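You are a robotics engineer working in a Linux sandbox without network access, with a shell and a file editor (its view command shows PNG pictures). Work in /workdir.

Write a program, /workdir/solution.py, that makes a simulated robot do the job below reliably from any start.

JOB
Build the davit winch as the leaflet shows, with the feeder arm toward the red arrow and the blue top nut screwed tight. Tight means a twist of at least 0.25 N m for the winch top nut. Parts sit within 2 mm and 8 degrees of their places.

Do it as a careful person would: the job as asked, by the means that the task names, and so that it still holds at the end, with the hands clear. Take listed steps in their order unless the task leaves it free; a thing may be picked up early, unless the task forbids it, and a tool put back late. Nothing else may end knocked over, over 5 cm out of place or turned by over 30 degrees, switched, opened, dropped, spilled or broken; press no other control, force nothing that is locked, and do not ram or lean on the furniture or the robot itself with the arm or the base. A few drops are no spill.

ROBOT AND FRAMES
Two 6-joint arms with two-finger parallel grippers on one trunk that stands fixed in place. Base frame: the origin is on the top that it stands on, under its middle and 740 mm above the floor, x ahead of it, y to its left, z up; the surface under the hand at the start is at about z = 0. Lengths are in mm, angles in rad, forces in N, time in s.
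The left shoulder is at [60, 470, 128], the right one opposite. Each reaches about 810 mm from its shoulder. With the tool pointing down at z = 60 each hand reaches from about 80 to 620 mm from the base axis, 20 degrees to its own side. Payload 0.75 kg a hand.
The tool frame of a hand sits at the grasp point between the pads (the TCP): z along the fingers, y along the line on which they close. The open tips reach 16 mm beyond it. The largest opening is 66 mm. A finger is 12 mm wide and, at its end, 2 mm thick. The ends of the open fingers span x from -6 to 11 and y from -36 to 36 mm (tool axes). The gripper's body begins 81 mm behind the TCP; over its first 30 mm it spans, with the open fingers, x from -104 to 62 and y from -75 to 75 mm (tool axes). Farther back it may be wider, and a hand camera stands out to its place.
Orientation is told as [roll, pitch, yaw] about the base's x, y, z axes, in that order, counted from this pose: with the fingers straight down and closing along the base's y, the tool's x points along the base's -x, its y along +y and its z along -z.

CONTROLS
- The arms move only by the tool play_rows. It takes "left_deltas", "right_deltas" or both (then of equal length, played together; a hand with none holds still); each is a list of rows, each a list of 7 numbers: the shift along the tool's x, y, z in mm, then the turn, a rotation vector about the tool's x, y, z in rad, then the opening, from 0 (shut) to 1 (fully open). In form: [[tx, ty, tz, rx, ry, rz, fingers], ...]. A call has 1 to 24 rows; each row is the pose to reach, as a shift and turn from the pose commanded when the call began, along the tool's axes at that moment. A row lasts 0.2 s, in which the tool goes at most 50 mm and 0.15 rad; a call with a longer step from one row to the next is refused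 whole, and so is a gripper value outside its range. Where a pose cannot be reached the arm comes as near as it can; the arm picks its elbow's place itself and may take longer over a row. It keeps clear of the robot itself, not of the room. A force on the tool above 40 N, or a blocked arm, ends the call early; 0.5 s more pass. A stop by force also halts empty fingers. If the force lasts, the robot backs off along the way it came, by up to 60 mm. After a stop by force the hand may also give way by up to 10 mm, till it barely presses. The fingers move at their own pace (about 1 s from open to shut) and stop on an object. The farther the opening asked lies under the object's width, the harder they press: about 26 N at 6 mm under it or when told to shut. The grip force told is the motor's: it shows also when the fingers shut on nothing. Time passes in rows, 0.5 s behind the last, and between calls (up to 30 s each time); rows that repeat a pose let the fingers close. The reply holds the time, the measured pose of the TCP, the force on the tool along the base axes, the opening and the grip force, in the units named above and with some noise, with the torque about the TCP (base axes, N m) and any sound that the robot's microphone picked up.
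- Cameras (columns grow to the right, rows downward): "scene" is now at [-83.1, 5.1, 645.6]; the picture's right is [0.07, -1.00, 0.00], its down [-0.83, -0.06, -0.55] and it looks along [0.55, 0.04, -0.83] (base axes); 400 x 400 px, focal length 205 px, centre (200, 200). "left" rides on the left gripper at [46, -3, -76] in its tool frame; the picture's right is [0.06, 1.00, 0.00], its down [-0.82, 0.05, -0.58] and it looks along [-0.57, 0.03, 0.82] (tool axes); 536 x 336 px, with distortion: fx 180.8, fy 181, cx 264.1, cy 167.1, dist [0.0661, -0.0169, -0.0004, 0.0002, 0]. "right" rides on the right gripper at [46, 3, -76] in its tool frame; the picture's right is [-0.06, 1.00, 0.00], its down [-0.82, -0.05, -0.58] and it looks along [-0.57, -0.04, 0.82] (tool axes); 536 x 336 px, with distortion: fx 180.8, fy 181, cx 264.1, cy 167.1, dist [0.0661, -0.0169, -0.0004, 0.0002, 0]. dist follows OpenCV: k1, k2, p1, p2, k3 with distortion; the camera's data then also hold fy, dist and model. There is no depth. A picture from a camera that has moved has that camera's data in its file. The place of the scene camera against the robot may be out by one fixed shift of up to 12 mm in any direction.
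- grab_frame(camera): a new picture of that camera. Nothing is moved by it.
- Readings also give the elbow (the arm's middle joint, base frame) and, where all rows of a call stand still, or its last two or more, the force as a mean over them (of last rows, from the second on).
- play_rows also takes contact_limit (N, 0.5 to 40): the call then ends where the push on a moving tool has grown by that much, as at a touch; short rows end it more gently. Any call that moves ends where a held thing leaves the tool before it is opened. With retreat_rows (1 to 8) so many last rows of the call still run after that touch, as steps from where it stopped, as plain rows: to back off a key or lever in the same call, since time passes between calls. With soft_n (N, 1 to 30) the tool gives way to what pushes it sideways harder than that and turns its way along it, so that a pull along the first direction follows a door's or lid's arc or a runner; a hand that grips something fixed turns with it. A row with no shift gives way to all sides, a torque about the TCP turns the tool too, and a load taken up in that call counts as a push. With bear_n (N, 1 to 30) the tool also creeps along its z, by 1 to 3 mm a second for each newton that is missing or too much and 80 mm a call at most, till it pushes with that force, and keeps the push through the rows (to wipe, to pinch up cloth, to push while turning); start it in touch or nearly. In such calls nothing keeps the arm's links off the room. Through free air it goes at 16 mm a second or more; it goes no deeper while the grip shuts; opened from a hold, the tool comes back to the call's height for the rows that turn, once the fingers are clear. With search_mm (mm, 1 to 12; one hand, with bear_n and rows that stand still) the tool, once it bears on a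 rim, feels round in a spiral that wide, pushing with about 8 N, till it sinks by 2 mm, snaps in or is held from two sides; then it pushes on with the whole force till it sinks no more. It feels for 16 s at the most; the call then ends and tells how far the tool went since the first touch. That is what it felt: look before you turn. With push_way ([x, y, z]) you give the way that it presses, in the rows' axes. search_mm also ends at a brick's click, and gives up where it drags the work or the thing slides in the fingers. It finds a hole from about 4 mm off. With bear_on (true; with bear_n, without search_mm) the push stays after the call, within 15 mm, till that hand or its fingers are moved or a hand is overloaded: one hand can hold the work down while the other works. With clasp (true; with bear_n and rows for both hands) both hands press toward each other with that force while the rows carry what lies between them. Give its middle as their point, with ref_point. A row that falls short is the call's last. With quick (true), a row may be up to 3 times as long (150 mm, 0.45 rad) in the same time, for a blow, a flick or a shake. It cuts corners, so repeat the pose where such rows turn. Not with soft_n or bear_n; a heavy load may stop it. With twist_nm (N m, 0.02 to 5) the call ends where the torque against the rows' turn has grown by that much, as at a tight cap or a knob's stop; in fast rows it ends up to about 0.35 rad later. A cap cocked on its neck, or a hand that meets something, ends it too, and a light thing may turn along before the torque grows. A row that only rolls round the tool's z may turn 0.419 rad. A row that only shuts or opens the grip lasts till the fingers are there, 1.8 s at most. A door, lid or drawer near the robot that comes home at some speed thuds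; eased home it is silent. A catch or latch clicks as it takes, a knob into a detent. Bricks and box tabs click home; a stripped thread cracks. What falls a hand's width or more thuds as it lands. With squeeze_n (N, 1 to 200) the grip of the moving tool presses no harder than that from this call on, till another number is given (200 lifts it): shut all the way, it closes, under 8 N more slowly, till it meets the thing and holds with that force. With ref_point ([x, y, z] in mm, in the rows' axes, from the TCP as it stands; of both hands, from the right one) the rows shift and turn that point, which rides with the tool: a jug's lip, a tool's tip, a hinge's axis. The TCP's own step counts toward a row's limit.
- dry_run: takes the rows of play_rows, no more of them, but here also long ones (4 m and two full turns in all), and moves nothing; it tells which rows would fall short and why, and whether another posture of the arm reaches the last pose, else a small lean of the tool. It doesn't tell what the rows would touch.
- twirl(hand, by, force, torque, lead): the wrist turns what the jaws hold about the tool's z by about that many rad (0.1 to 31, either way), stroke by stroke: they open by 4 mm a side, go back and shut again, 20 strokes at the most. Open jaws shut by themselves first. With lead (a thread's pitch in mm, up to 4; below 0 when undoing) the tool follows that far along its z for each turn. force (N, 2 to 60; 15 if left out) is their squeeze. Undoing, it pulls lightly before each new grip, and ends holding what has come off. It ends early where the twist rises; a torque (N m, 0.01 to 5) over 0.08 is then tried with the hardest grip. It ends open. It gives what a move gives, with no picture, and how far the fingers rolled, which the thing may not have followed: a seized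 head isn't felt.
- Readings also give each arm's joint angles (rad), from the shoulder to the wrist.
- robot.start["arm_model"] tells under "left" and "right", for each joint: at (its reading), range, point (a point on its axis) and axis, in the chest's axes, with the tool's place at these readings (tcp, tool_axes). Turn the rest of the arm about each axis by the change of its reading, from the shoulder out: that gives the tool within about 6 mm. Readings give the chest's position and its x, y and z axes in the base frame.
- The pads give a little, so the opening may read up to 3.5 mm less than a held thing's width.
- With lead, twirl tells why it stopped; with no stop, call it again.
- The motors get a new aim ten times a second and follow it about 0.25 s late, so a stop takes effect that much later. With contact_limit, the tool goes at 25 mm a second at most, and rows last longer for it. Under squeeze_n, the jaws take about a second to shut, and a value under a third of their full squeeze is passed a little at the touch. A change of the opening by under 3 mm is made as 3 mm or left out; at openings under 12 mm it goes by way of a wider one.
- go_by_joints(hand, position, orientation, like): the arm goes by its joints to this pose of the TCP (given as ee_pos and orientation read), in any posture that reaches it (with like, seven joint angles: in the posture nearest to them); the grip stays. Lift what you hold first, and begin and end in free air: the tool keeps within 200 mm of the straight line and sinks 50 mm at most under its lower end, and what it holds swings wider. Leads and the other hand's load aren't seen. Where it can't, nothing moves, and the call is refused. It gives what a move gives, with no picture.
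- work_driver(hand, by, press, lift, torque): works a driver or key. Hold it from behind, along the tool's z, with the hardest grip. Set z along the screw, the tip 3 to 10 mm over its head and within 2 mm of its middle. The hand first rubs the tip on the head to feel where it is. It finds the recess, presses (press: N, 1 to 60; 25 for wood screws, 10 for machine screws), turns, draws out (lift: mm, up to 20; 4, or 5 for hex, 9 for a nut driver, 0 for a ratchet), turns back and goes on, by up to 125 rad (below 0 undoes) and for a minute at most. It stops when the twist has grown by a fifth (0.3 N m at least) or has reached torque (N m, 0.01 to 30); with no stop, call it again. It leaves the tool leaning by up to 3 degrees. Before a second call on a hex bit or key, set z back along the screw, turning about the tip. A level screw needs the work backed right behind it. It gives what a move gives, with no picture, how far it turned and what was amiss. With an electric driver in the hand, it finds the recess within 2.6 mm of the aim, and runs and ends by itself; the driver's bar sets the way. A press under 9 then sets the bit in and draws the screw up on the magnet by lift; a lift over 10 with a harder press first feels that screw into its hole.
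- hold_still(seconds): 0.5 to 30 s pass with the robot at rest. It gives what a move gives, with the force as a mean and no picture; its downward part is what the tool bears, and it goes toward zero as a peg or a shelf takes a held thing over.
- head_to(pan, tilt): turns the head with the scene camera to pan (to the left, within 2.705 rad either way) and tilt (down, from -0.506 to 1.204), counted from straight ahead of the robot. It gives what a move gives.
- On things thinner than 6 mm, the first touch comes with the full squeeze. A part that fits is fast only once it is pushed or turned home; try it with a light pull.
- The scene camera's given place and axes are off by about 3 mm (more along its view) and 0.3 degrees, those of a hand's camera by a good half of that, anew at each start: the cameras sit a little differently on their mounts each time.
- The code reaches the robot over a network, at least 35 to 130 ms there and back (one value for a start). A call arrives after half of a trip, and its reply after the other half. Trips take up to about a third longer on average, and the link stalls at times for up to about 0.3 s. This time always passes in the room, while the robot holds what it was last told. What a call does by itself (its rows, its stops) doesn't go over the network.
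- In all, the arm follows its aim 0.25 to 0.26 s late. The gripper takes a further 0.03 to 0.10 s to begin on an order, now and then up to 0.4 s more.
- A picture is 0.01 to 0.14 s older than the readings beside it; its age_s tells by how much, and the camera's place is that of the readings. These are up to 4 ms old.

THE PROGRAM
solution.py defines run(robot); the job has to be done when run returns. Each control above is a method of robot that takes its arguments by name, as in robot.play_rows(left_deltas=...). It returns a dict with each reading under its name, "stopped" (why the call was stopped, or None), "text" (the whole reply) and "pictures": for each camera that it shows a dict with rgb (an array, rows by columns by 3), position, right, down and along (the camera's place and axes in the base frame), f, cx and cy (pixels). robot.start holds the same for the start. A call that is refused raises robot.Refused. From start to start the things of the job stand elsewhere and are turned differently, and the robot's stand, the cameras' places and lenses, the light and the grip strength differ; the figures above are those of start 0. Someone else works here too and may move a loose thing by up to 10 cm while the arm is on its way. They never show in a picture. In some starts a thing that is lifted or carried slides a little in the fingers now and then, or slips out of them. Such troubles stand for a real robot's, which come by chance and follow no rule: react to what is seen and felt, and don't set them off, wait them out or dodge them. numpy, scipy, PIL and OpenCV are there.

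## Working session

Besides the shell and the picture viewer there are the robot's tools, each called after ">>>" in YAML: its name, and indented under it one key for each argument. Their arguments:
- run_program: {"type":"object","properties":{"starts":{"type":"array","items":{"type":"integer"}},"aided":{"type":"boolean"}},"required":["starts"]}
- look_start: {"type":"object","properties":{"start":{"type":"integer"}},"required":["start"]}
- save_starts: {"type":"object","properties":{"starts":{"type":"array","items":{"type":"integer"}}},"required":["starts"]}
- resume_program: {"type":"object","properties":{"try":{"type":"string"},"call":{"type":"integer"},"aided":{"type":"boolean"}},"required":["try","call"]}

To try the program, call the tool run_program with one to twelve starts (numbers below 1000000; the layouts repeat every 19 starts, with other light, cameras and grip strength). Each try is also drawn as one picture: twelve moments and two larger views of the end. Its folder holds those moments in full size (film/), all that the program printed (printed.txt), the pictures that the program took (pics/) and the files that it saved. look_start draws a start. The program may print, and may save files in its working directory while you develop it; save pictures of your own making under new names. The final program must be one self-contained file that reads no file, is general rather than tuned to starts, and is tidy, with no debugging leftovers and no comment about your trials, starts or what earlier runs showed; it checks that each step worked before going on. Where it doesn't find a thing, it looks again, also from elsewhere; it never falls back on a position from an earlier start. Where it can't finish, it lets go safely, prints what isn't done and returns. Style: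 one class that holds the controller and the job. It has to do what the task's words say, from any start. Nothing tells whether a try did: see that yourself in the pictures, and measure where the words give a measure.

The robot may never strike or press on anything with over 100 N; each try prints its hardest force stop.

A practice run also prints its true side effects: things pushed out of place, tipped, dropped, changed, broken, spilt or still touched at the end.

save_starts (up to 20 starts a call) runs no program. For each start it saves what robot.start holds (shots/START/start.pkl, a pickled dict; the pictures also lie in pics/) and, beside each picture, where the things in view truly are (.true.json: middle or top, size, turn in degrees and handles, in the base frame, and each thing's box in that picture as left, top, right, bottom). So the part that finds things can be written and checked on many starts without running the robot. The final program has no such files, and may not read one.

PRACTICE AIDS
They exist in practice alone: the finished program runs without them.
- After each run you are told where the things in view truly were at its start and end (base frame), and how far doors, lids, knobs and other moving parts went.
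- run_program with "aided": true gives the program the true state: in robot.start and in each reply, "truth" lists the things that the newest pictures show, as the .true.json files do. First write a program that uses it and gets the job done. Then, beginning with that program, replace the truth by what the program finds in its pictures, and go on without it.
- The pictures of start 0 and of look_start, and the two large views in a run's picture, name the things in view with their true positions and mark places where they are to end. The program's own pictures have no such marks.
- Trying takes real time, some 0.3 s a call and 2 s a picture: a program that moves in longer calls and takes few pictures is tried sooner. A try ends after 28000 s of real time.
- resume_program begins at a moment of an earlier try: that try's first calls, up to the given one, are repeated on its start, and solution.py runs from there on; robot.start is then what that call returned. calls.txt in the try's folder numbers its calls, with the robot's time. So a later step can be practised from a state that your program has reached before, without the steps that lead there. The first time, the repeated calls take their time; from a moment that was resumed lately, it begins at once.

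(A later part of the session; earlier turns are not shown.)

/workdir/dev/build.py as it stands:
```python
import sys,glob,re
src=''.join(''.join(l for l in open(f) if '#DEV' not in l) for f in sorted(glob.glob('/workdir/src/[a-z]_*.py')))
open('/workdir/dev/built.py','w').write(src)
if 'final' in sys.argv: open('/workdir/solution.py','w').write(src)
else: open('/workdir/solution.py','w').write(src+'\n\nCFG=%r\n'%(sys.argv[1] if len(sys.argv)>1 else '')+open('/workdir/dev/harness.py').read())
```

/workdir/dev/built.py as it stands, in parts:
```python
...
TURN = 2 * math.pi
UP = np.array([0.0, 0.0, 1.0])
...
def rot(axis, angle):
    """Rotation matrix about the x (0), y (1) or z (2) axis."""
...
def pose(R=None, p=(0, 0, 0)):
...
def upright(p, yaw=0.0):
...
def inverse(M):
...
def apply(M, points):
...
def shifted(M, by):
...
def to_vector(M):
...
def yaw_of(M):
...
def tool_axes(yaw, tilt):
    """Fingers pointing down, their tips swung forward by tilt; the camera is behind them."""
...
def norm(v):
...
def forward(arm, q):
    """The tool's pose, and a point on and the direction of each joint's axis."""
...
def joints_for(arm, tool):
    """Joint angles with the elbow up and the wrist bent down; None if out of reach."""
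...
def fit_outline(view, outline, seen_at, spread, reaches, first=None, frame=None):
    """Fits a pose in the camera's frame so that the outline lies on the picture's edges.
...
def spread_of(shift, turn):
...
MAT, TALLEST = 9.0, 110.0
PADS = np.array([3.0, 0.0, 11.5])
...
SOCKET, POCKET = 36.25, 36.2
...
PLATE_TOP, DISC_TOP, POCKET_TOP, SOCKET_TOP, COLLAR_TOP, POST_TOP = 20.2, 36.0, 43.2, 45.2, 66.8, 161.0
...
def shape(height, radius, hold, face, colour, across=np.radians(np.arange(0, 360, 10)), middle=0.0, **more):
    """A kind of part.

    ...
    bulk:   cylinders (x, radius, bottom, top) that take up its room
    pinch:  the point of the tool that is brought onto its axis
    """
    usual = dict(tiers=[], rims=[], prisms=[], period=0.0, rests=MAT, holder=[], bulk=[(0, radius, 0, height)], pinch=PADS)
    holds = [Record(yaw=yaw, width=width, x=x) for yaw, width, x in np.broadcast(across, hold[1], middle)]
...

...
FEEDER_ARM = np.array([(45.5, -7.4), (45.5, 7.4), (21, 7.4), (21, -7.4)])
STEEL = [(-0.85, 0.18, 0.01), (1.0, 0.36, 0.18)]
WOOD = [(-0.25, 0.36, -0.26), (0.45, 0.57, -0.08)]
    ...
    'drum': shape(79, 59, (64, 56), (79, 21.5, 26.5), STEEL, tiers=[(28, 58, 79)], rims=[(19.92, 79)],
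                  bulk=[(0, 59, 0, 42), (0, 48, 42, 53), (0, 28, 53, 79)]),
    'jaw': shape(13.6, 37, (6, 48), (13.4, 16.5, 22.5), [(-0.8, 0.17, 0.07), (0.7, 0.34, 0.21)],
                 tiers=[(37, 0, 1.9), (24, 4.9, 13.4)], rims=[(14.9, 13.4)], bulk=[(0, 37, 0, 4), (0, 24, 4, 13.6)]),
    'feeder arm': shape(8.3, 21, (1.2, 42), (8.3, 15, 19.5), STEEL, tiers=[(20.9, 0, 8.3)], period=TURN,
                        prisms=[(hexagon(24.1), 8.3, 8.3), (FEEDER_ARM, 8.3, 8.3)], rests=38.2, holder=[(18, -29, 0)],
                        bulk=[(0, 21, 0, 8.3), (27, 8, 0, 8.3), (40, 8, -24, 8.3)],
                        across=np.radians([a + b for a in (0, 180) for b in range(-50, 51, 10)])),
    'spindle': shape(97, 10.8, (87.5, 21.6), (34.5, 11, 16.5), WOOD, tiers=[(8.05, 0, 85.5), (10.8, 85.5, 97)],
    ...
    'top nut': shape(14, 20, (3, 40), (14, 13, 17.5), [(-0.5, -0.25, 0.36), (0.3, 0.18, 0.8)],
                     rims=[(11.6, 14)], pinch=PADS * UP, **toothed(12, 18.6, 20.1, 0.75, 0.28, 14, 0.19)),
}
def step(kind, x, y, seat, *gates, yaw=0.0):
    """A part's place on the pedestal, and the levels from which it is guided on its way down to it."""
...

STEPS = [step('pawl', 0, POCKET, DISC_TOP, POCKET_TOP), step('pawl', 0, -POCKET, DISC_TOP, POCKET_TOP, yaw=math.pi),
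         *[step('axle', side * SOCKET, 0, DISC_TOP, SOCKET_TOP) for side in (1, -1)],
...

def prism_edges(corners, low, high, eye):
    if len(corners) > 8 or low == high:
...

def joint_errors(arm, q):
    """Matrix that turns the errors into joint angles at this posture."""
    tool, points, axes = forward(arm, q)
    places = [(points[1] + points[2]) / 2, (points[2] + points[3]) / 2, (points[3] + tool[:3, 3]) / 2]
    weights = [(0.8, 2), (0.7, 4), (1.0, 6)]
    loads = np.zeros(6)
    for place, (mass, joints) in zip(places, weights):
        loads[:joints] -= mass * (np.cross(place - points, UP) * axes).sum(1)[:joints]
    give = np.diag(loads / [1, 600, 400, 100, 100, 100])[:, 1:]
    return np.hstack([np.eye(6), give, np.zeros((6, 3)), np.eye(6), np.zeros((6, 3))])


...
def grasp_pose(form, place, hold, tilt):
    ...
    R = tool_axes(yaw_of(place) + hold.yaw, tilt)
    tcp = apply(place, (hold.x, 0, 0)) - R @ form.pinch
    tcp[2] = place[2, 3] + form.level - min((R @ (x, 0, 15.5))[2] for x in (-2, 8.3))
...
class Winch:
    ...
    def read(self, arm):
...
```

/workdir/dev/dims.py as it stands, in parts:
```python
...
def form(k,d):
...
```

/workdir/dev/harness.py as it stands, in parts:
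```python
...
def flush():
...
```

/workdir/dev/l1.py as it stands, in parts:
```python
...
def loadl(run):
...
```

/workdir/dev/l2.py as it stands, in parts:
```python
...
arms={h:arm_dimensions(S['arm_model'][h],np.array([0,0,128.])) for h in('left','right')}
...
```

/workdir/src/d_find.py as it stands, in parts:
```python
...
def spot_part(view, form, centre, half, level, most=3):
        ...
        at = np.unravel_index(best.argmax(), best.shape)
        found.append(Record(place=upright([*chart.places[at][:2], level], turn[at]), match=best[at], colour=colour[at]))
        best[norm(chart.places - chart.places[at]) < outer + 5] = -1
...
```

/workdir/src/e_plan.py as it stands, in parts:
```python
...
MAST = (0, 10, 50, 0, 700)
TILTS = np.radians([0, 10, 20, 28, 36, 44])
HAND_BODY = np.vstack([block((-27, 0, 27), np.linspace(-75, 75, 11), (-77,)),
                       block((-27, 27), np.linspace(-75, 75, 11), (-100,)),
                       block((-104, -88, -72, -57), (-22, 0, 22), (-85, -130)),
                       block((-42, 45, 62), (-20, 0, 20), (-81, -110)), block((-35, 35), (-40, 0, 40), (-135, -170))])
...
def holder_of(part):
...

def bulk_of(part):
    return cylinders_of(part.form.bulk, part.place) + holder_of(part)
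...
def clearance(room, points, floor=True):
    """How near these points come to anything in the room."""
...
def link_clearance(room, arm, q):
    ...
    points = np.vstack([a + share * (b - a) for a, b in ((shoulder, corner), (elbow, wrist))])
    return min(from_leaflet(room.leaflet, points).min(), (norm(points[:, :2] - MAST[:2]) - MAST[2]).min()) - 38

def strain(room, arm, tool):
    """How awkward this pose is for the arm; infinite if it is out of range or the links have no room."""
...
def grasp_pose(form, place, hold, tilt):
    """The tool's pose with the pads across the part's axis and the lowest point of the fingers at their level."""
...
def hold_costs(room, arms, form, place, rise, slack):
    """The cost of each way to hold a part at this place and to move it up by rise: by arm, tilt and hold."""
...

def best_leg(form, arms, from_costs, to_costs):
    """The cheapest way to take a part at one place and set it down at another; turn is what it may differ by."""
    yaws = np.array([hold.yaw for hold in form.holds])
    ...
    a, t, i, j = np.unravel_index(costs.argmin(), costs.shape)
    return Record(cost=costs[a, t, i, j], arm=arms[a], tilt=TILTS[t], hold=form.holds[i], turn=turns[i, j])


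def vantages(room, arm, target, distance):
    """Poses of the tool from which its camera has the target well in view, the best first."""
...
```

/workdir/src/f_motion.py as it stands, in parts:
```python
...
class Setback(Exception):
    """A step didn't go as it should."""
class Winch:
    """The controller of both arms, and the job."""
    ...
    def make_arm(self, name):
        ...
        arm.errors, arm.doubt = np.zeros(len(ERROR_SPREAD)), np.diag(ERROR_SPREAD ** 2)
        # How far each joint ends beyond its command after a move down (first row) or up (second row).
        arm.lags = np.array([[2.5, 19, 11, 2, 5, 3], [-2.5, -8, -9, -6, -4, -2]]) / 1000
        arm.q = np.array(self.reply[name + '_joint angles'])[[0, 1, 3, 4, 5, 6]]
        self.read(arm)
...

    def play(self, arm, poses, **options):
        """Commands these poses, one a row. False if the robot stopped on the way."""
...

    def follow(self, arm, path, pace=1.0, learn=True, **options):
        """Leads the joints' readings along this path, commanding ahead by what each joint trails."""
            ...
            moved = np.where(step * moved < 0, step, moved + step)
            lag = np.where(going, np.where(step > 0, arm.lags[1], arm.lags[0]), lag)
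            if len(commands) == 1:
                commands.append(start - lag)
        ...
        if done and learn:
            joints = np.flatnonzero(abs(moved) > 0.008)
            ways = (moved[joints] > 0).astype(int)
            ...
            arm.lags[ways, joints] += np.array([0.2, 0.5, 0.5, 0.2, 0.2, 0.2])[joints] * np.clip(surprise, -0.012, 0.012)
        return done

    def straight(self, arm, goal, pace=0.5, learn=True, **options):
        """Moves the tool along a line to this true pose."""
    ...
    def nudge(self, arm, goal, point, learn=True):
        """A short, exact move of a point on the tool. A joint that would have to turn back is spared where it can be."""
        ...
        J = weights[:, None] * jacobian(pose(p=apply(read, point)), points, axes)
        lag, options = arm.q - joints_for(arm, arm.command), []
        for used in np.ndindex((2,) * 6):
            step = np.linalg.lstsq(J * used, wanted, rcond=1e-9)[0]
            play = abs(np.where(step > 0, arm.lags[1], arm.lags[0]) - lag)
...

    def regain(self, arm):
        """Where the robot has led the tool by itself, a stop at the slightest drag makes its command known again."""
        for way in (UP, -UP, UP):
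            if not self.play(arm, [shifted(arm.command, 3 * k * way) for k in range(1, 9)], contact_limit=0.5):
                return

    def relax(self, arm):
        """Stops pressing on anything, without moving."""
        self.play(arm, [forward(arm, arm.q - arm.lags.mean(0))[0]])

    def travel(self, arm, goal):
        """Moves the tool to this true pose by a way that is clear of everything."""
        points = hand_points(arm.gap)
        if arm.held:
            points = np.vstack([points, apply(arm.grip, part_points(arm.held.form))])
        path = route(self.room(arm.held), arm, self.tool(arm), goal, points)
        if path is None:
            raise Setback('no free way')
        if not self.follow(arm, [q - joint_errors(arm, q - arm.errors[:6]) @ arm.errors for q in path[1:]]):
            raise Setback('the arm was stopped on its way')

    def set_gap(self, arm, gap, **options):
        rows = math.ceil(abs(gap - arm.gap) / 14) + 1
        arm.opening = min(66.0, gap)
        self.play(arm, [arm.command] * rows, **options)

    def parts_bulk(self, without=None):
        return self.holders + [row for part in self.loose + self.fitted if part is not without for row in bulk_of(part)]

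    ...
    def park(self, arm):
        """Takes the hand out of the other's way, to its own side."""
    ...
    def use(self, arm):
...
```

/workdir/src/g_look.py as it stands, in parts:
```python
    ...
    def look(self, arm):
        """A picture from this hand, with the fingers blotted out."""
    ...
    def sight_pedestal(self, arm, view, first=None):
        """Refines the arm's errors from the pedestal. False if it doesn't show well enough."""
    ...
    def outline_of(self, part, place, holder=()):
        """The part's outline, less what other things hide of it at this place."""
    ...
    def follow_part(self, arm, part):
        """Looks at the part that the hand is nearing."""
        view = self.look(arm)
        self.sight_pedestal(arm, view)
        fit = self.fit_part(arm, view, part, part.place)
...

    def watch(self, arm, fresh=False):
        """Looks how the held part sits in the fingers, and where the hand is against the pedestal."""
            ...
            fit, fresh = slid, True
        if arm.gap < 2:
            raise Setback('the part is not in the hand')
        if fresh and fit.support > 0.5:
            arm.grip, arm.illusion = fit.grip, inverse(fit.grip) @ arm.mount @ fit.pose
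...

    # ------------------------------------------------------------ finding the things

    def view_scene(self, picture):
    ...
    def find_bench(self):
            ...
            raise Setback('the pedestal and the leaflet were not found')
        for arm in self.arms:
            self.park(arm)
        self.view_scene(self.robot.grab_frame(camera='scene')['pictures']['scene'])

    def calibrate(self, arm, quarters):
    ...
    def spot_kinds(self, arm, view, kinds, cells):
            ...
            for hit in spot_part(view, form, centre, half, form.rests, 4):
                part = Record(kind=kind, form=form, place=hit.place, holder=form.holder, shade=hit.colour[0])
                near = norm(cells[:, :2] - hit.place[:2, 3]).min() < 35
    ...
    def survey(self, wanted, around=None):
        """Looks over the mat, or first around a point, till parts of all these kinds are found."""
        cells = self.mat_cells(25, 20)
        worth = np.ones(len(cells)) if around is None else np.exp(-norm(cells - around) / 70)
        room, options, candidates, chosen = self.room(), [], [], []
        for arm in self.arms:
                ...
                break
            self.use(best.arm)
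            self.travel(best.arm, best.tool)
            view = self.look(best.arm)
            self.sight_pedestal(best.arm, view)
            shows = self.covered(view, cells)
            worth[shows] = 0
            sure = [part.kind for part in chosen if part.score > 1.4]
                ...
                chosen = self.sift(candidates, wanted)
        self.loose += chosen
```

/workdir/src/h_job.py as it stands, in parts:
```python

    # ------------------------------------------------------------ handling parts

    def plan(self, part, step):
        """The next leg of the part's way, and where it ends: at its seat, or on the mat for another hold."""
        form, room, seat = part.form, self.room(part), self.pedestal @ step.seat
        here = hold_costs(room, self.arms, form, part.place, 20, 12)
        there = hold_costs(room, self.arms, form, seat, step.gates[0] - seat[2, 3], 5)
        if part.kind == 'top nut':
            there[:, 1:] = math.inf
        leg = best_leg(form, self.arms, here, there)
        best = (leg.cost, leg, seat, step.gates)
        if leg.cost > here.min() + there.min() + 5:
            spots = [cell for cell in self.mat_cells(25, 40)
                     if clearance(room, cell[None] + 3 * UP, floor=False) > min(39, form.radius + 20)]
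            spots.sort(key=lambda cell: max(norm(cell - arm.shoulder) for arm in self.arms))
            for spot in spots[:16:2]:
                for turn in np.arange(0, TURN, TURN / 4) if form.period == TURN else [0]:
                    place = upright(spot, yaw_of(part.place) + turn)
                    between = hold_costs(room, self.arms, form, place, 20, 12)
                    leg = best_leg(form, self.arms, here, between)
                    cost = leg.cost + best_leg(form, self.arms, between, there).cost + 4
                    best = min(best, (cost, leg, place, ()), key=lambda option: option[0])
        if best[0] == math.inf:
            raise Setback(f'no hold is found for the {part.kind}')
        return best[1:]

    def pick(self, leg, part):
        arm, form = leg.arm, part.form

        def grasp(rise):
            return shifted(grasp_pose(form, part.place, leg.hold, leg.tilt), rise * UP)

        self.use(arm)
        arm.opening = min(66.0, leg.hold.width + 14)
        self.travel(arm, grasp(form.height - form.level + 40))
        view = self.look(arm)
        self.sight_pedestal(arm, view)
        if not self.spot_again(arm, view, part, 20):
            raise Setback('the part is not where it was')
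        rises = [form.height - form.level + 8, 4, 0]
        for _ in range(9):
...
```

```bash
cd /workdir; cp -r src /tmp/src_014; python3 - <<'E'
import re
def sub(f,a,b,n=1):
    s=open(f).read(); assert s.count(a)>=1,(f,a); assert n!=1 or s.count(a)==1,(f,a,s.count(a)); open(f,'w').write(s.replace(a,b))
c='src/c_shapes.py'
sub(c,"    pinch:  the point of the tool that is brought onto its axis\n","    weight: in kg, where it matters to the arm\n")
sub(c,"bulk=[(0, radius, 0, height)], pinch=PADS)","bulk=[(0, radius, 0, height)], weight=0.0)")
sub(c,"""                  bulk=[(0, 59, 0, 42), (0, 48, 42, 53), (0, 28, 53, 79)]),
    'jaw': shape(13.6, 37, (6, 48), (13.4, 16.5, 22.5), [(-0.8, 0.17, 0.07), (0.7, 0.34, 0.21)],
                 tiers=[(37, 0, 1.9), (24, 4.9, 13.4)], rims=[(14.9, 13.4)], bulk=[(0, 37, 0, 4), (0, 24, 4, 13.6)]),
    'feeder arm': shape(8.3, 21, (1.2, 42),""","""                  bulk=[(0, 59, 0, 42), (0, 48, 42, 53), (0, 28, 53, 79)], weight=0.5),
    'black jaw': shape(13.6, 37, (6, 48), (13.4, 16.5, 22.5), [(-0.95, 0.17, 0.07), (-0.35, 0.34, 0.21)],
                       tiers=[(37, 0, 1.9), (24, 4.9, 13.4)], rims=[(15.2, 13.4)], bulk=JAW_BULK),
    'grey jaw': shape(13.6, 37, (6, 48), (13.4, 16.5, 22.5), [(-0.15, 0.17, 0.07), (0.7, 0.34, 0.21)],
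                      tiers=[(37.5, 3, 4.9), (24, 4.6, 13.4)], rims=[(14.9, 13.4)], bulk=JAW_BULK),
    'feeder arm': shape(8.3, 21, (1.2, 39.5),""")
sub(c,"""                        across=np.radians([a + b for a in (0, 180) for b in range(-50, 51, 10)])),""","""                        across=np.radians([-150, -30, 30, 150])),""")
sub(c,"rims=[(11.6, 14)], pinch=PADS * UP, ","rims=[(11.6, 14)], ")
sub(c,"STEEL = [","JAW_BULK = [(0, 37.5, 0, 4.9), (0, 24, 4.9, 13.6)]\nSTEEL = [")
s=open(c).read()
a=s.index("STEPS = ["); b=s.index("def prism_edges")
s=s[:a]+'''POST = (POST_TOP, 153, 141)
STEPS = [step('pawl', 0, POCKET, DISC_TOP, POCKET_TOP), step('pawl', 0, -POCKET, DISC_TOP, POCKET_TOP, yaw=math.pi),
         *[step('axle', side * SOCKET, 0, DISC_TOP, SOCKET_TOP) for side in (1, -1)],
         *[step('large gear', side * SOCKET, 0, 45.8, 66.6) for side in (1, -1)],
         *[step('small gear', side * SOCKET, 0, 55.8, 66.6) for side in (1, -1)],
         step('thrust ring', 0, 0, 67.8, *POST), step('bearing', 0, 0, 75.6, *POST), step('spacer', 0, 0, 91.8, *POST),
         step('bearing', 0, 0, 100.5, *POST), step('drum', 0, 0, 38.5, POST_TOP, 80),
         step('black jaw', 0, 0, 117.5, *POST), step('grey jaw', 0, 0, 131.2, *POST),
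         step('feeder arm', 0, 0, 144.3, POST_TOP, 153), step('spindle', 0, 0, 75.5, POST_TOP),
         step('top nut', 0, 0, 159, 172.5)]
THREAD = Record(pitch=2.0, end=153.0, tight=0.25)


'''+s[b:]
open(c,'w').write(s)

d='src/d_find.py'
sub(d,'''def joint_errors(arm, q):
    """Matrix that turns the errors into joint angles at this posture."""
    tool, points, axes = forward(arm, q)
    places = [(points[1] + points[2]) / 2, (points[2] + points[3]) / 2, (points[3] + tool[:3, 3]) / 2]
    weights = [(0.8, 2), (0.7, 4), (1.0, 6)]
    loads = np.zeros(6)
    for place, (mass, joints) in zip(places, weights):
        loads[:joints] -= mass * (np.cross(place - points, UP) * axes).sum(1)[:joints]
    give = np.diag(loads / [1, 600, 400, 100, 100, 100])[:, 1:]
    return np.hstack([np.eye(6), give, np.zeros((6, 3)), np.eye(6), np.zeros((6, 3))])
''','''def joint_loads(arm, q):
    """How heavily the arm's own weight bears on each joint; about 1 is usual."""
    tool, points, axes = forward(arm, q)
    places = [(points[1] + points[2]) / 2, (points[2] + points[3]) / 2, (points[3] + tool[:3, 3]) / 2]
    loads = np.zeros(6)
    for place, mass, joints in zip(places, (0.8, 0.7, 1.0), (2, 4, 6)):
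        loads[:joints] -= mass * (np.cross(place - points, UP) * axes).sum(1)[:joints]
    return loads / [1, 600, 400, 100, 100, 100]


def joint_errors(arm, q):
    """Matrix that turns the errors into joint angles at this posture."""
    return np.hstack([np.eye(6), np.diag(joint_loads(arm, q))[:, 1:], np.zeros((6, 3)), np.eye(6), np.zeros((6, 3))])
''')
open(d,'a').write('''

# ---------------------------------------------------------------- how far the joints end from their commands
# For each joint: a constant, the sag under load, the friction, its growth with load, and the sag under a held part.

USUAL_LAGS = np.array([[0, 0, 2.5, 0, 0], [8.5, 15, 13, 8, 12], [0, 0, 7, 0, 6],
                       [0, 0, 4, 0, 0], [1.5, 7, 3.2, 0, 0], [0, 0, 3.5, 0, 0]]) / 1000
LAG_SPREAD = np.array([[1, 0, 1.5, 0, 0], [3, 5, 2, 3, 12], [3, 3, 2, 0, 12],
                       [4, 4, 2, 0, 8], [3, 4, 1.5, 0, 12], [3, 0, 1.5, 0, 0]]) / 1000
LAG_NOISE = np.array([2, 4, 4, 4, 4, 4]) / 1000


def lag_terms(arm, q, way):
    load = joint_loads(arm, q) - (0, 1.1, 0, 0, 0, 0)
    return np.c_[np.ones(6), load, -way * np.ones(6), -way * load, np.full(6, arm.held.form.weight if arm.held else 0)]


def lag_at(arm, q, way):
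    """How far each joint ends beyond its command when it gets to q going up (1) or down (-1)."""
    return (lag_terms(arm, q, way) * arm.lags).sum(1)


def learn_lags(arm, lag, moved):
    """Refines the lags of the joints that have just moved freely."""
    terms = lag_terms(arm, arm.q, np.sign(moved))
    for j in np.flatnonzero(abs(moved) > 0.008):
        arm.lag_doubt[j, 0, 0] += 0.0005 ** 2
        link = arm.lag_doubt[j] @ terms[j]
        total = terms[j] @ link + LAG_NOISE[j] ** 2
        surprise = lag[j] - terms[j] @ arm.lags[j]
        total = max(total, surprise ** 2 / 4)
        arm.lags[j] += link * surprise / total
        arm.lag_doubt[j] -= np.outer(link, link) / total
''')
e='src/e_plan.py'
sub(e,"R @ form.pinch","R @ PADS")
E
cat dev/l1.py | head -12
cat > dev/l3.py <<'E'
from l2 import *
import built
np.set_printoptions(precision=1,suppress=True,linewidth=200)
res={k:[[] for j in range(6)] for k in('old','new','drum')}
for run in [d.split('/')[-1] for d in sorted(glob.glob('/workdir/runs/%s*'%sys.argv[1]))]:
    for a in arms.values(): a.lags=USUAL_LAGS.copy(); a.lag_doubt=np.array([np.diag(r**2) for r in LAG_SPREAD])
    for r in loadl(run):
        if not(r.ok and r.learn): continue
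        a=arms[r.arm]; a.q=r.q; a.held=r.held and Record(form=Record(weight=.5*(r.held=='drum')))
        moved=np.zeros(6); last=r.q0
        for q in r.path:
            going=abs(q-last)>(0.0015 if len(r.path)>1 else 1e-5); st=np.where(going,q-last,0); moved=np.where(st*moved<0,st,moved+st); last=np.where(going,q,last)
        lag=r.q-r.c; e=lag-lag_at(a,r.q,np.sign(moved))
        for j in np.flatnonzero(abs(moved)>.008):
            res['drum' if r.held=='drum' else 'new'][j].append(e[j]*1000)
            if r.held!='drum': res['old'][j].append((r.q-last)[j]*1000)
        learn_lags(a,lag,moved)
    for a in arms.values(): print(run,*[(row*1000).round(0) for row in a.lags])
for k,v in res.items(): print(k,['%.1f/%.1f/%.1f'%(np.mean(x),np.median(np.abs(x)),np.std(x)) for x in v if x])
E
python3 dev/build.py; cd dev; python3 l3.py 014
```

```text
from off import *
def loadl(run):
    out=[]; f=open(f'/workdir/runs/{run}/lags.pkl','rb')
    while True:
        try: out.append(Record(**pickle.load(f)))
        except EOFError: return out
if __name__=='__main__':
    np.set_printoptions(precision=0,suppress=True,linewidth=200)
    for r in loadl(sys.argv[1]):
        if int(sys.argv[2])<=r.n<=int(sys.argv[3]):
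            f=lambda v:' '.join('%4d'%round(x) for x in v*1000)
            print('%3d'%r.n,r.arm[0],int(r.learn),'want',f(np.clip(r.path[-1]-r.q0,-.999,.999)),'| miss',f(r.q-r.path[-1]),'| lag',f(r.q-r.c),'|',f(r.lags[:,1]),f(r.lags[:,2]))
014_start0 [-2.  0.  1.  0.  0.] [ 8. 14. 13.  9. 28.] [-2. -1.  8.  0. -5.] [-3.  2.  4.  0. -1.] [ 5.  8.  4.  0. 11.] [1. 0. 4. 0. 0.]
014_start0 [1. 0. 1. 0. 0.] [ 4. 13. 14.  8. 12.] [2. 2. 8. 0. 6.] [-4. -0.  3.  0.  0.] [-3.  9.  3.  0.  0.] [0. 0. 2. 0. 0.]
014_start1 [2. 0. 1. 0. 0.] [ 5. 17. 14.  8. 12.] [-1.  1.  6.  0.  6.] [ 6. -6.  3.  0.  0.] [1. 8. 2. 0. 0.] [-0.  0.  3.  0.  0.]
014_start1 [1. 0. 2. 0. 0.] [12. 14. 12. 10. 12.] [1. 0. 7. 0. 6.] [-14.  -5.   3.   0.   0.] [1. 6. 3. 0. 0.] [7. 0. 3. 0. 0.]
014_start14 [1. 0. 1. 0. 0.] [ 7. 14. 14.  9. 12.] [1. 0. 7. 0. 6.] [-0. -2.  6.  0.  0.] [-0.  6.  5.  0.  0.] [1. 0. 4. 0. 0.]
014_start14 [1. 0. 1. 0. 0.] [ 9. 16. 11.  6. 12.] [2. 1. 5. 0. 6.] [-4.  0.  3.  0.  0.] [-1.  7.  2.  0.  0.] [1. 0. 1. 0. 0.]
014_start3 [3. 0. 0. 0. 0.] [ 7. 14. 11. 10. 12.] [-3.  0.  5.  0.  6.] [6. 2. 5. 0. 0.] [2. 6. 2. 0. 0.] [-3.  0.  3.  0.  0.]
014_start3 [0. 0. 2. 0. 0.] [11. 16. 13.  7. 12.] [ 0. -0.  7.  0.  6.] [-10.   1.   4.   0.   0.] [6. 2. 3. 0. 0.] [1. 0. 4. 0. 0.]
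014_start4 [ 2.  0. -1.  0.  0.] [-1. 16. 14.  4. 12.] [5. 1. 8. 0. 6.] [ 5. -1.  5.  0.  0.] [-3.  8.  4.  0.  0.] [2. 0. 4. 0. 0.]
014_start4 [0. 0. 1. 0. 0.] [ 8. 14. 12.  6. 12.] [-0.  1.  6.  0.  6.] [-3. -0.  3.  0.  0.] [2. 7. 2. 0. 0.] [-1.  0.  4.  0.  0.]
014_start8 [-2.  0.  1.  0.  0.] [ 2. 23. 12.  8. 20.] [ 1.  3.  6.  0. 11.] [ 5. -0.  6.  0. -5.] [-3.  3.  3.  0.  3.] [-0.  0.  3.  0.  0.]
014_start8 [4. 0. 2. 0. 0.] [ 8. 17. 14.  6. 12.] [2. 2. 6. 0. 6.] [-13.  -0.   4.   0.   0.] [0. 7. 2. 0. 0.] [6. 0. 3. 0. 0.]
old ['0.1/2.8/6.5', '0.1/4.3/7.8', '0.1/4.1/7.3', '0.1/7.2/10.4', '0.2/3.3/5.3', '0.2/5.0/6.8']
new ['0.4/2.5/6.7', '-0.8/2.7/5.4', '-0.1/4.1/7.2', '-1.0/7.0/10.2', '-0.0/3.2/5.1', '0.4/4.6/6.8']
drum ['-1.0/1.0/0.1', '3.6/4.5/3.3', '-3.0/6.1/8.5', '-4.8/7.4/5.1', '2.8/5.9/4.5', '3.0/3.0/0.8']
```

```bash
cd /workdir; python3 - <<'E'
def sub(f,a,b):
    s=open(f).read(); assert s.count(a)==1,(f,a,s.count(a)); open(f,'w').write(s.replace(a,b))
def between(f,a,b,new):
    s=open(f).read(); i=s.index(a); j=s.index(b,i) if b else len(s); open(f,'w').write(s[:i]+new+s[j:])
f='src/f_motion.py'
between(f,"        # How far each joint ends","        arm.q = np.array(self.reply","        arm.lags, arm.lag_doubt = USUAL_LAGS.copy(), np.array([np.diag(row ** 2) for row in LAG_SPREAD])\n")
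between(f,"    def play(self","    def follow(self",'''    def regain(self, arm):
        """Makes the present pose the commanded one, where it isn't known what was last commanded."""
        arm.command = arm.read
        try:
            self.reply = self.robot.go_by_joints(
                hand=arm.name, position=self.reply[arm.name + '_ee_pos'],
                orientation=self.reply[arm.name + '_orientation'], like=self.reply[arm.name + '_joint angles'])
        except self.robot.Refused:
            return
        self.read(arm)

    def play(self, arm, poses, **options):
        """Commands these poses, one a row. False if the robot stopped on the way or led the tool by itself."""
        for first in range(0, len(poses), 24):
            back = inverse(arm.command)
            rows = [[*map(float, to_vector(back @ M)), arm.opening / 66] for M in poses[first:first + 24]]
            try:
                self.reply = self.robot.play_rows(**{arm.name + '_deltas': rows}, **options)
            except self.robot.Refused as refusal:
                raise Setback(f'a move was refused: {refusal}')
            self.read(arm)
            arm.command = poses[first + len(rows) - 1]
            if self.reply['stopped'] or 'search_mm' in options or 'commanded pose' in self.reply['text']:
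                self.regain(arm)
                return False
        return True

''')
sub(f,"np.where(step > 0, arm.lags[1], arm.lags[0]), lag)\n            if len","lag_at(arm, q, np.sign(step)), lag)\n            if len")
between(f,"            joints = np.flatnonzero(abs(moved)","        return done","            learn_lags(arm, arm.q - commands[-1], moved)\n")
sub(f,"""        lag, options = arm.q - joints_for(arm, arm.command), []
""","""        lag, options = arm.q - joints_for(arm, arm.command), []
        up, down = lag_at(arm, arm.q, 1), lag_at(arm, arm.q, -1)
""")
sub(f,"np.where(step > 0, arm.lags[1], arm.lags[0])","np.where(step > 0, up, down)")
between(f,'''    def regain(self, arm):
        """Where the robot has led''',"    def relax(","")
sub(f,"arm.q - arm.lags.mean(0)","arm.q - lag_at(arm, arm.q, 0)")
sub(f,"""    def set_gap(self, arm, gap, **options):
        rows = math.ceil(abs(gap - arm.gap) / 14) + 1
        arm.opening = min(66.0, gap)
        self.play(arm, [arm.command] * rows, **options)
""","""    def rise(self, arm, by):
        self.straight(arm, shifted(self.tool(arm), by * UP), learn=False)

    def set_gap(self, arm, gap):
        arm.opening = min(66.0, gap)
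        self.play(arm, [arm.command] * (math.ceil(abs(arm.opening - arm.gap) / 14) + 1))
""")

g='src/g_look.py'
sub(g,", shade=hit.colour[0])",")")
sub('src/d_find.py',", colour=colour[at]))","))")
sub(g,"""        view = self.look(arm)
        fit = self.fit_grip(arm, view, *(""","""        self.check_hold(arm)
        view = self.look(arm)
        fit = self.fit_grip(arm, view, *(""")
sub(g,"""        if arm.gap < 2:
            raise Setback('the part is not in the hand')
""","")
sub(g,"    def watch(self, arm, fresh=False):",'''    def check_hold(self, arm):
        if arm.gap < 0.4 * min(hold.width for hold in arm.held.form.holds):
            raise Setback('it slipped out of the fingers')

    def watch(self, arm, fresh=False):''')
sub(g,"""    # ------------------------------------------------------------ finding the things
""",'''    def seen_at(self, arm, part, place):
        """Whether the hand's camera shows the part at this place on the pedestal."""
        view = self.look(arm)
        self.sight_pedestal(arm, view)
        expected = inverse(view.camera) @ place
        fit = fit_outline(view, self.outline_of(part, place), expected, spread_of((0.7, 0.7, 2), 0.01), (5, 4, 3, 2, 1.5))
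        off = to_vector(inverse(expected) @ fit.pose)
        return fit.support > 0.45 and fit.count > 14 and norm(off[:2]) < 2.5 and abs(off[2]) < 3

    def is_seated(self, arm, part, place):
        """Looks for the part at this place: from where the hand is, then from elsewhere."""
        if self.seen_at(arm, part, place):
            return True
        for option in vantages(self.room(), arm, place[:3, 3] + part.form.height * UP, 190)[:6:5]:
            self.travel(arm, option.tool)
            if self.seen_at(arm, part, place):
                return True
        return False

    # ------------------------------------------------------------ finding the things
''')
sub(g,"""        for arm in self.arms:
            self.park(arm)
        self.view_scene""","""        for arm in self.arms:
            self.regain(arm)
            self.park(arm)
        self.view_scene""")
sub(g,"""        cells = self.mat_cells(25, 20)
""","""        cells = self.mat_cells(25, 20)
        self.floor = TALLEST
""")
sub(g,"        self.loose += chosen","        self.loose += chosen\n        self.floor = MAT")
sub(g,"""            self.use(best.arm)
            self.travel(best.arm, best.tool)
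""","""            try:
                self.use(best.arm)
                self.travel(best.arm, best.tool)
            except Setback:
                continue
""")

open('src/h_job.py','w').write('''
    # ------------------------------------------------------------ handling parts

    def plan(self, part, step):
        """The next leg of the part's way. It ends at the part's seat or, without gates, on the mat for another hold."""
        form, room, seat = part.form, self.room(part), self.pedestal @ step.seat
        here = hold_costs(room, self.arms, form, part.place, 20, 12)
        there = hold_costs(room, self.arms, form, seat, step.gates[0] - seat[2, 3], 5)
        best = best_leg(form, self.arms, here, there, seat, step.gates)
        if best.cost > here.min() + there.min() + 6 and not form.holder:
            for spot in self.free_spots(room, form):
                for turn in np.arange(0, TURN, TURN / 4) if form.period == TURN else [0]:
                    place = upright(spot, yaw_of(part.place) + turn)
                    between = hold_costs(room, self.arms, form, place, 20, 12)
                    leg = best_leg(form, self.arms, here, between, place, ())
                    leg.cost += best_leg(form, self.arms, between, there, seat, step.gates).cost + 5
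                    best = min(best, leg, key=lambda option: option.cost)
        if best.cost == math.inf:
            raise Setback('no hold is found')
        return best

    def free_spots(self, room, form):
        """Some places on the mat, well apart, where such a part can be set down and both hands may get at it."""
        cells = [cell for cell in self.mat_cells(25, 40) if norm(cell[:2] - MAST[:2]) > 190
                 and clearance(room, cell[None] + 3 * UP, floor=False) > min(39, form.radius + 20)]
        spots = []
        for cell in sorted(cells, key=lambda cell: sum((norm(cell - arm.shoulder) - 480) ** 2 for arm in self.arms)):
            if all(norm(cell - spot) > 60 for spot in spots):
                spots.append(cell)
        return spots[:8]

    def reach_for(self, leg, part):
        """Brings the open fingers down on either side of the part, looking at it on the way."""
        arm, form = leg.arm, part.form

        def grasp(rise):
            return shifted(grasp_pose(form, part.place, leg.hold, leg.tilt), rise * UP)

        arm.opening = min(66.0, leg.hold.width + 14)
        self.travel(arm, grasp(form.height - form.level + 40))
        view = self.look(arm)
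        self.sight_pedestal(arm, view)
        if not self.spot_again(arm, view, part, 20):
            raise Setback('it is not where it was')
        rises, short = [form.height - form.level + 8, 4, 0], 0
        for _ in range(10):
            rise = rises.pop(0)
            moved = self.nudge(arm, grasp(rise), PADS)
            self.follow_part(arm, part)
            x, y, z = (apply(self.tool(arm), PADS) - apply(grasp(0), PADS)) @ rot(2, yaw_of(part.place) + leg.hold.yaw)
            short = short + 1 if z > rise + 3.5 else 0
            if not moved or short > 2:
                raise Setback('the fingers are blocked')
            if not rises:
                rises = [5, 0] if abs(x) > 1.8 or abs(y) > 3 or z < -2.2 else [-0.3] if z > 1.3 else []
                if not rises:
                    return
        raise Setback('the fingers do not get to it')

    def pick(self, leg, part):
        arm = leg.arm
        self.use(arm)
        self.reach_for(leg, part)
        # The closing fingers centre the part between them and turn it till it lies flush.
        tool = self.tool(arm)
        across = math.atan2(-tool[0, 1], tool[1, 1])
        arm.grip = inverse(tool) @ upright(part.place[:3, 3], across - leg.hold.yaw)
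        arm.grip[1, 3] = (inverse(grasp_pose(part.form, part.place, leg.hold, leg.tilt)) @ part.place)[1, 3]
        arm.illusion = np.eye(4)
        self.set_gap(arm, 0)
        if abs(arm.gap - leg.hold.width + 1.5) > 3.5:
            raise Setback('the fingers missed it')
        arm.held = part
        self.holders += holder_of(part)
        sunk, part.holder = sunk_depth(part.holder), []
        self.straight(arm, shifted(self.tool(arm), (sunk + 15) * UP))
        self.watch(arm, fresh=True)

    def carrying(self, arm, goal, level):
        """The tool's pose at which the held part is upright over its goal, with its bottom at this level."""
        return shifted(goal, (level - goal[2, 3]) * UP) @ inverse(arm.grip)

    def level(self, arm):
        return (self.tool(arm) @ arm.grip)[2, 3]

    def lower(self, arm, goal, level, free=False):
        """Brings the held part to this level over its goal; free says that it touches nothing on the way."""
        self.nudge(arm, self.carrying(arm, goal, level), arm.grip[:3, 3], free)
        self.check_hold(arm)

    def feel(self, arm):
        """Lets the robot feel round for the way down."""
        self.play(arm, [arm.command] * 3, bear_n=5, push_way=list(map(float, -arm.command[2, :3])), search_mm=3)

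    def pass_gate(self, arm, goal, gate, free):
        """Brings the held part past the level from which it is guided."""
        for _ in range(4):
            for above in (10, 5.5, 2):
                if self.level(arm) > gate + above + 1.5:
                    self.lower(arm, goal, gate + above, free)
                    self.watch(arm)
            self.lower(arm, goal, gate - 5)
            if self.level(arm) > gate - 2:
                self.watch(arm)
                self.feel(arm)
            self.watch(arm)
            if self.level(arm) < gate - 2:
                return
            self.straight(arm, self.carrying(arm, goal, gate + 10), learn=False)
            self.watch(arm)
        raise Setback('it does not go in')

    def press_home(self, arm, goal, free):
        """Lowers the held part onto its seat; where it sticks, it is turned to and fro."""
        seat = goal[2, 3]
        if self.level(arm) > seat + 12:
            self.lower(arm, goal, seat + 6, free)
            self.watch(arm)
        for beyond_seat in (2, 5):
            self.lower(arm, goal, seat - beyond_seat)
            if self.level(arm) < seat + 1:
                break
        self.watch(arm)
        for turn in (0.06, -0.06, 0.15, -0.15, 0.0):
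            if self.level(arm) > seat + 2.2:
                self.lower(arm, goal @ pose(rot(2, turn)), seat - 4)
                self.watch(arm)
        if self.level(arm) > seat + 2.5:
            raise Setback('it sticks above its seat')

    def put(self, arm, goal, gates):
        """Sets the held part down at its goal and lets go of it."""
        part = arm.held
        self.travel(arm, self.carrying(arm, goal, max([goal[2, 3], *gates]) + 25))
        self.watch(arm)
        for gate in gates:
            if self.level(arm) > gate - 2:
                self.pass_gate(arm, goal, gate, gate == gates[0])
        self.press_home(arm, goal, not gates)
        self.relax(arm)
        self.set_gap(arm, arm.gap + (7.5 if gates else 14))
        arm.held, part.place = None, goal
        self.rise(arm, 25)

    def put_back(self, arm):
        """Returns the held part to where it was taken from."""
        part = arm.held
        home, holder = part.place, part.form.holder
        self.watch(arm)
        if norm((self.tool(arm) @ arm.grip - self.pedestal)[:2, 3]) < 10 and self.level(arm) < POST_TOP + 15:
            self.straight(arm, shifted(self.tool(arm), (POST_TOP + 25 - self.level(arm)) * UP), learn=False)
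        self.put(arm, home, [home[2, 3] + sunk_depth(holder)] if holder else [])
        part.holder = holder
        self.holders = [row for row in self.holders if row not in holder_of(part)]

    # ------------------------------------------------------------ the top nut

    def over_nut(self, yaw, level):
        """The tool's pose on the post's axis, with the fingertips 5 mm over this level."""
        return pose(tool_axes(yaw, 0), self.pedestal[:3, 3] + (level + 20.5) * UP)

    def plan_strokes(self, level):
        """The arm that is to turn the nut, the hand's yaw at which a stroke begins, and a stroke's angle."""
        room, options = self.room(), []
        for arm in self.arms:
            natural = math.atan2(*(self.pedestal[:3, 3] - arm.shoulder)[1::-1])
            turns = np.linspace(2.2, -2.2, 23)
            tools = [self.over_nut(natural + turn, level) for turn in turns]
            free = [strain(room, arm, tool) < math.inf and clearance(room, apply(tool, HAND_BODY)) > 12 for tool in tools]
            options += [(strain(room, arm, tools[11]) - 2 * (turns[i] - turns[j]), arm, natural + turns[i], turns[i] - turns[j])
                        for i in range(23) for j in range(i + 4, 23) if all(free[i:j + 1])]
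        if not options:
            raise Setback('no hand can turn it')
        return min(options, key=lambda option: option[0])[1:]

    def roll(self, arm, angle, down, pace, **options):
        """Turns the hand about its own axis while it goes down. False if the robot stopped it."""
        start, count = arm.command, math.ceil(abs(angle) / pace)
        poses = [start @ pose(rot(2, angle * share), down * share * UP) for share in np.arange(1, count + 1) / count]
        size = int(2.9 / pace)
        return all(self.play(arm, poses[first:first + size], **options) for first in range(0, count, size))

    def twist(self, arm):
        """The torque against a clockwise turn of the hand."""
        return -arm.read[:3, 2] @ self.reply[arm.name + '_ft_torque']

    def pull_tight(self, arm, idle):
        """Turns on by small steps. True once the nut bears well over the twist that is asked."""
        twists = []
        for _ in range(12):
            self.play(arm, [arm.command @ pose(rot(2, 0.06))] * 3)
            twists.append(self.twist(arm) - idle)
            if twists[-1] > THREAD.tight + 0.09:
                return True
        return sorted(twists)[-2] > THREAD.tight + 0.03

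    def tighten(self, nut):
        """Screws the nut down in strokes, and pulls it tight."""
        level, idle = nut.place[2, 3], 0.08
        arm, yaw, stroke = self.plan_strokes(level)
        self.use(arm)
        arm.opening = 2 * nut.form.radius + 14
        self.travel(arm, self.over_nut(yaw, level + 25))
        for count in range(int(45 / stroke)):
            for _ in range(4):
                self.sight_pedestal(arm, self.look(arm))
                goal = self.over_nut(yaw, level)
                if norm((self.tool(arm) - goal)[:3, 3]) < 1.3:
                    break
                self.nudge(arm, goal, np.zeros(3))
            self.set_gap(arm, 0)
            if abs(arm.gap - 2 * nut.form.radius + 2.5) > 4:
                raise Setback('the fingers missed it')
            first = arm.q[5]
            ran = self.roll(arm, stroke, THREAD.pitch * stroke / TURN + (count == 0), 0.25, twist_nm=0.15)
            level = max(THREAD.end, level - THREAD.pitch * (arm.q[5] - first) / TURN)
            tight = not (ran and self.twist(arm) < 0.2) and self.pull_tight(arm, idle)
            self.set_gap(arm, 2 * nut.form.radius + 14)
            if tight:
                self.rise(arm, 25)
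                nut.place = shifted(nut.place, (THREAD.end - nut.place[2, 3]) * UP)
                return
            self.roll(arm, first - arm.q[5], -2, 0.41)
        raise Setback('it does not get tight')

    # ------------------------------------------------------------ the job

    def prepare(self):
        self.find_bench()
        self.calibrate(self.arms[0], 4)
        self.calibrate(self.arms[1], 1)
        self.survey([step.kind for step in STEPS])

    def look_again(self, around, lost):
        """Sets aside what is known of these parts and of those near a point, and looks for them anew."""
        doubtful = [part for part in self.loose if any(part is one for one in lost) or norm(part.place[:2, 3] - around[:2]) < 60]
        self.loose = [part for part in self.loose if not any(part is one for one in doubtful)]
        self.holders = [row for row in self.holders if all(norm(row[:2] - part.place[:2, 3]) > 5 for part in doubtful)]
        self.survey([part.kind for part in doubtful], around)

    def recover(self, arm, part, seat):
        """Gets the hand free after a setback and finds out where the part is. True if it has come to its seat."""
        if arm.held:
            try:
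                self.check_hold(arm)
                self.put_back(arm)
                return False
            except Setback:
                self.check_free(arm)
        was_held, arm.held = arm.held, None
        around = apply(self.tool(arm), PADS) * (1, 1, 0) if was_held else part.place[:3, 3]
        if arm.opening == 0:
            self.set_gap(arm, arm.gap + 10)
        self.rise(arm, 30)
        if was_held and norm((around - seat[:3, 3])[:2]) < 25 and self.is_seated(arm, part, seat):
            return True
        self.look_again(around, [part])
        return False

    def check_free(self, arm):
        """Gives up where a part that is still held can't be set down."""
        try:
            self.check_hold(arm)
        except Setback:
            return
        raise Setback('it cannot be set down')

    def fetch(self, kind):
        """A loose part of this kind."""
        for _ in range(2):
            for part in self.loose:
                if part.kind == kind:
                    return part
            self.survey([kind])
        raise Setback('it is not found')

    def fit(self, step):
        """Brings one part to its seat, beginning anew after a setback."""
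        for _ in range(7):
            part = self.fetch(step.kind)
            leg = self.plan(part, step)
            try:
                self.pick(leg, part)
                self.put(leg.arm, leg.goal, leg.gates)
                done = bool(leg.gates) and self.confirm(leg.arm, part)
            except Setback as setback:
                print(f'{step.kind}: {setback}')
                done = self.recover(leg.arm, part, leg.goal) and bool(leg.gates)
            if done:
                part.place = leg.goal
                self.loose = [other for other in self.loose if other is not part]
                self.fitted.append(part)
                return
        raise Setback('it could not be fitted')

    def confirm(self, arm, part):
        """Checks that the part has stayed at its seat: it shows there, or else at least nowhere on the mat."""
        if self.is_seated(arm, part, part.place):
            return True
        count = len(self.loose)
        self.survey([part.kind], part.place[:3, 3])
        if len(self.loose) == count:
            return True
        self.loose = [other for other in self.loose if other is not part]
        return False

    def leave(self):
        """Lets go and takes both hands away."""
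        for arm in self.arms:
            try:
                if not arm.parked and self.leaflet is not None:
                    if arm.opening == 0:
                        self.set_gap(arm, arm.gap + 10)
                        arm.held = None
                        self.rise(arm, 25)
                    self.park(arm)
            except Setback as setback:
                print(f'The {arm.name} hand could not be parked: {setback}')

    def build(self):
        undone = [f'fit the {step.kind}' for step in STEPS] + ['tighten the top nut']
        try:
            self.prepare()
            for step in STEPS:
                self.fit(step)
                undone.pop(0)
            self.tighten(self.fitted[-1])
            print('The winch is built and its top nut is tight.')
        except Setback as setback:
            print(f'Stopped ({setback}). Not done: {", ".join(undone)}.')
        self.leave()


def run(robot):
    Winch(robot).build()
''')
e='src/e_plan.py'
sub(e,'''def best_leg(form, arms, from_costs, to_costs):
    """The cheapest way to take a part at one place and set it down at another; turn is what it may differ by."""''','''def best_leg(form, arms, from_costs, to_costs, goal, gates):
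    """The cheapest way to take a part at one place and set it down at the goal, turned as far as it looks the same."""''')
sub(e,"    return Record(cost=costs[a, t, i, j], arm=arms[a], tilt=TILTS[t], hold=form.holds[i], turn=turns[i, j])","    return Record(cost=costs[a, t, i, j], arm=arms[a], tilt=TILTS[t], hold=form.holds[i],\n                  goal=goal @ pose(rot(2, turns[i, j])), gates=gates)")
sub(e,"def bulk_of(part):",'''def sunk_depth(holder):
    """How far a part has to be lifted to come free of its holder."""
    return max([max(high, 8) for _, _, high in holder] + [0])


def bulk_of(part):''')
sub(e,"- MAST[2]).min()) - 38","- MAST[2]).min() + 15) - 58")
E
python3 dev/build.py; cat dev/t4.py | head -8
```

```text
from off import *
views=pickle.load(open("/tmp/views.pkl","rb")) if "p1" not in sys.argv[0] else []
for v in views: v.soft=cv2.GaussianBlur(v.rgb.astype(np.float32),(0,0),.6)
TRUE=[('pawl',209.4,-251.4),('pawl',166.7,-209),('small gear',251.5,-209.3),('small gear',208.7,-166.6),('large gear',297.5,-163),('large gear',254.8,-120.4),('axle',340.2,-120.5),('axle',297.3,-77.7),
('thrust ring',233,-28),('bearing',177,-85),('bearing',123.4,-31.6),('spacer',123.6,-138.5),('spindle',181.7,30.2),('drum',453,241),('black jaw',544.7,106.7),('grey jaw',619.6,180.8),('feeder arm',580,290.6),('top nut',679.2,240.8)]
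if __name__=='__main__':
  for k,f in SHAPES.items():
    f.colour=np.array([[0,0,0],[9,9,9.]]); R=[]
```

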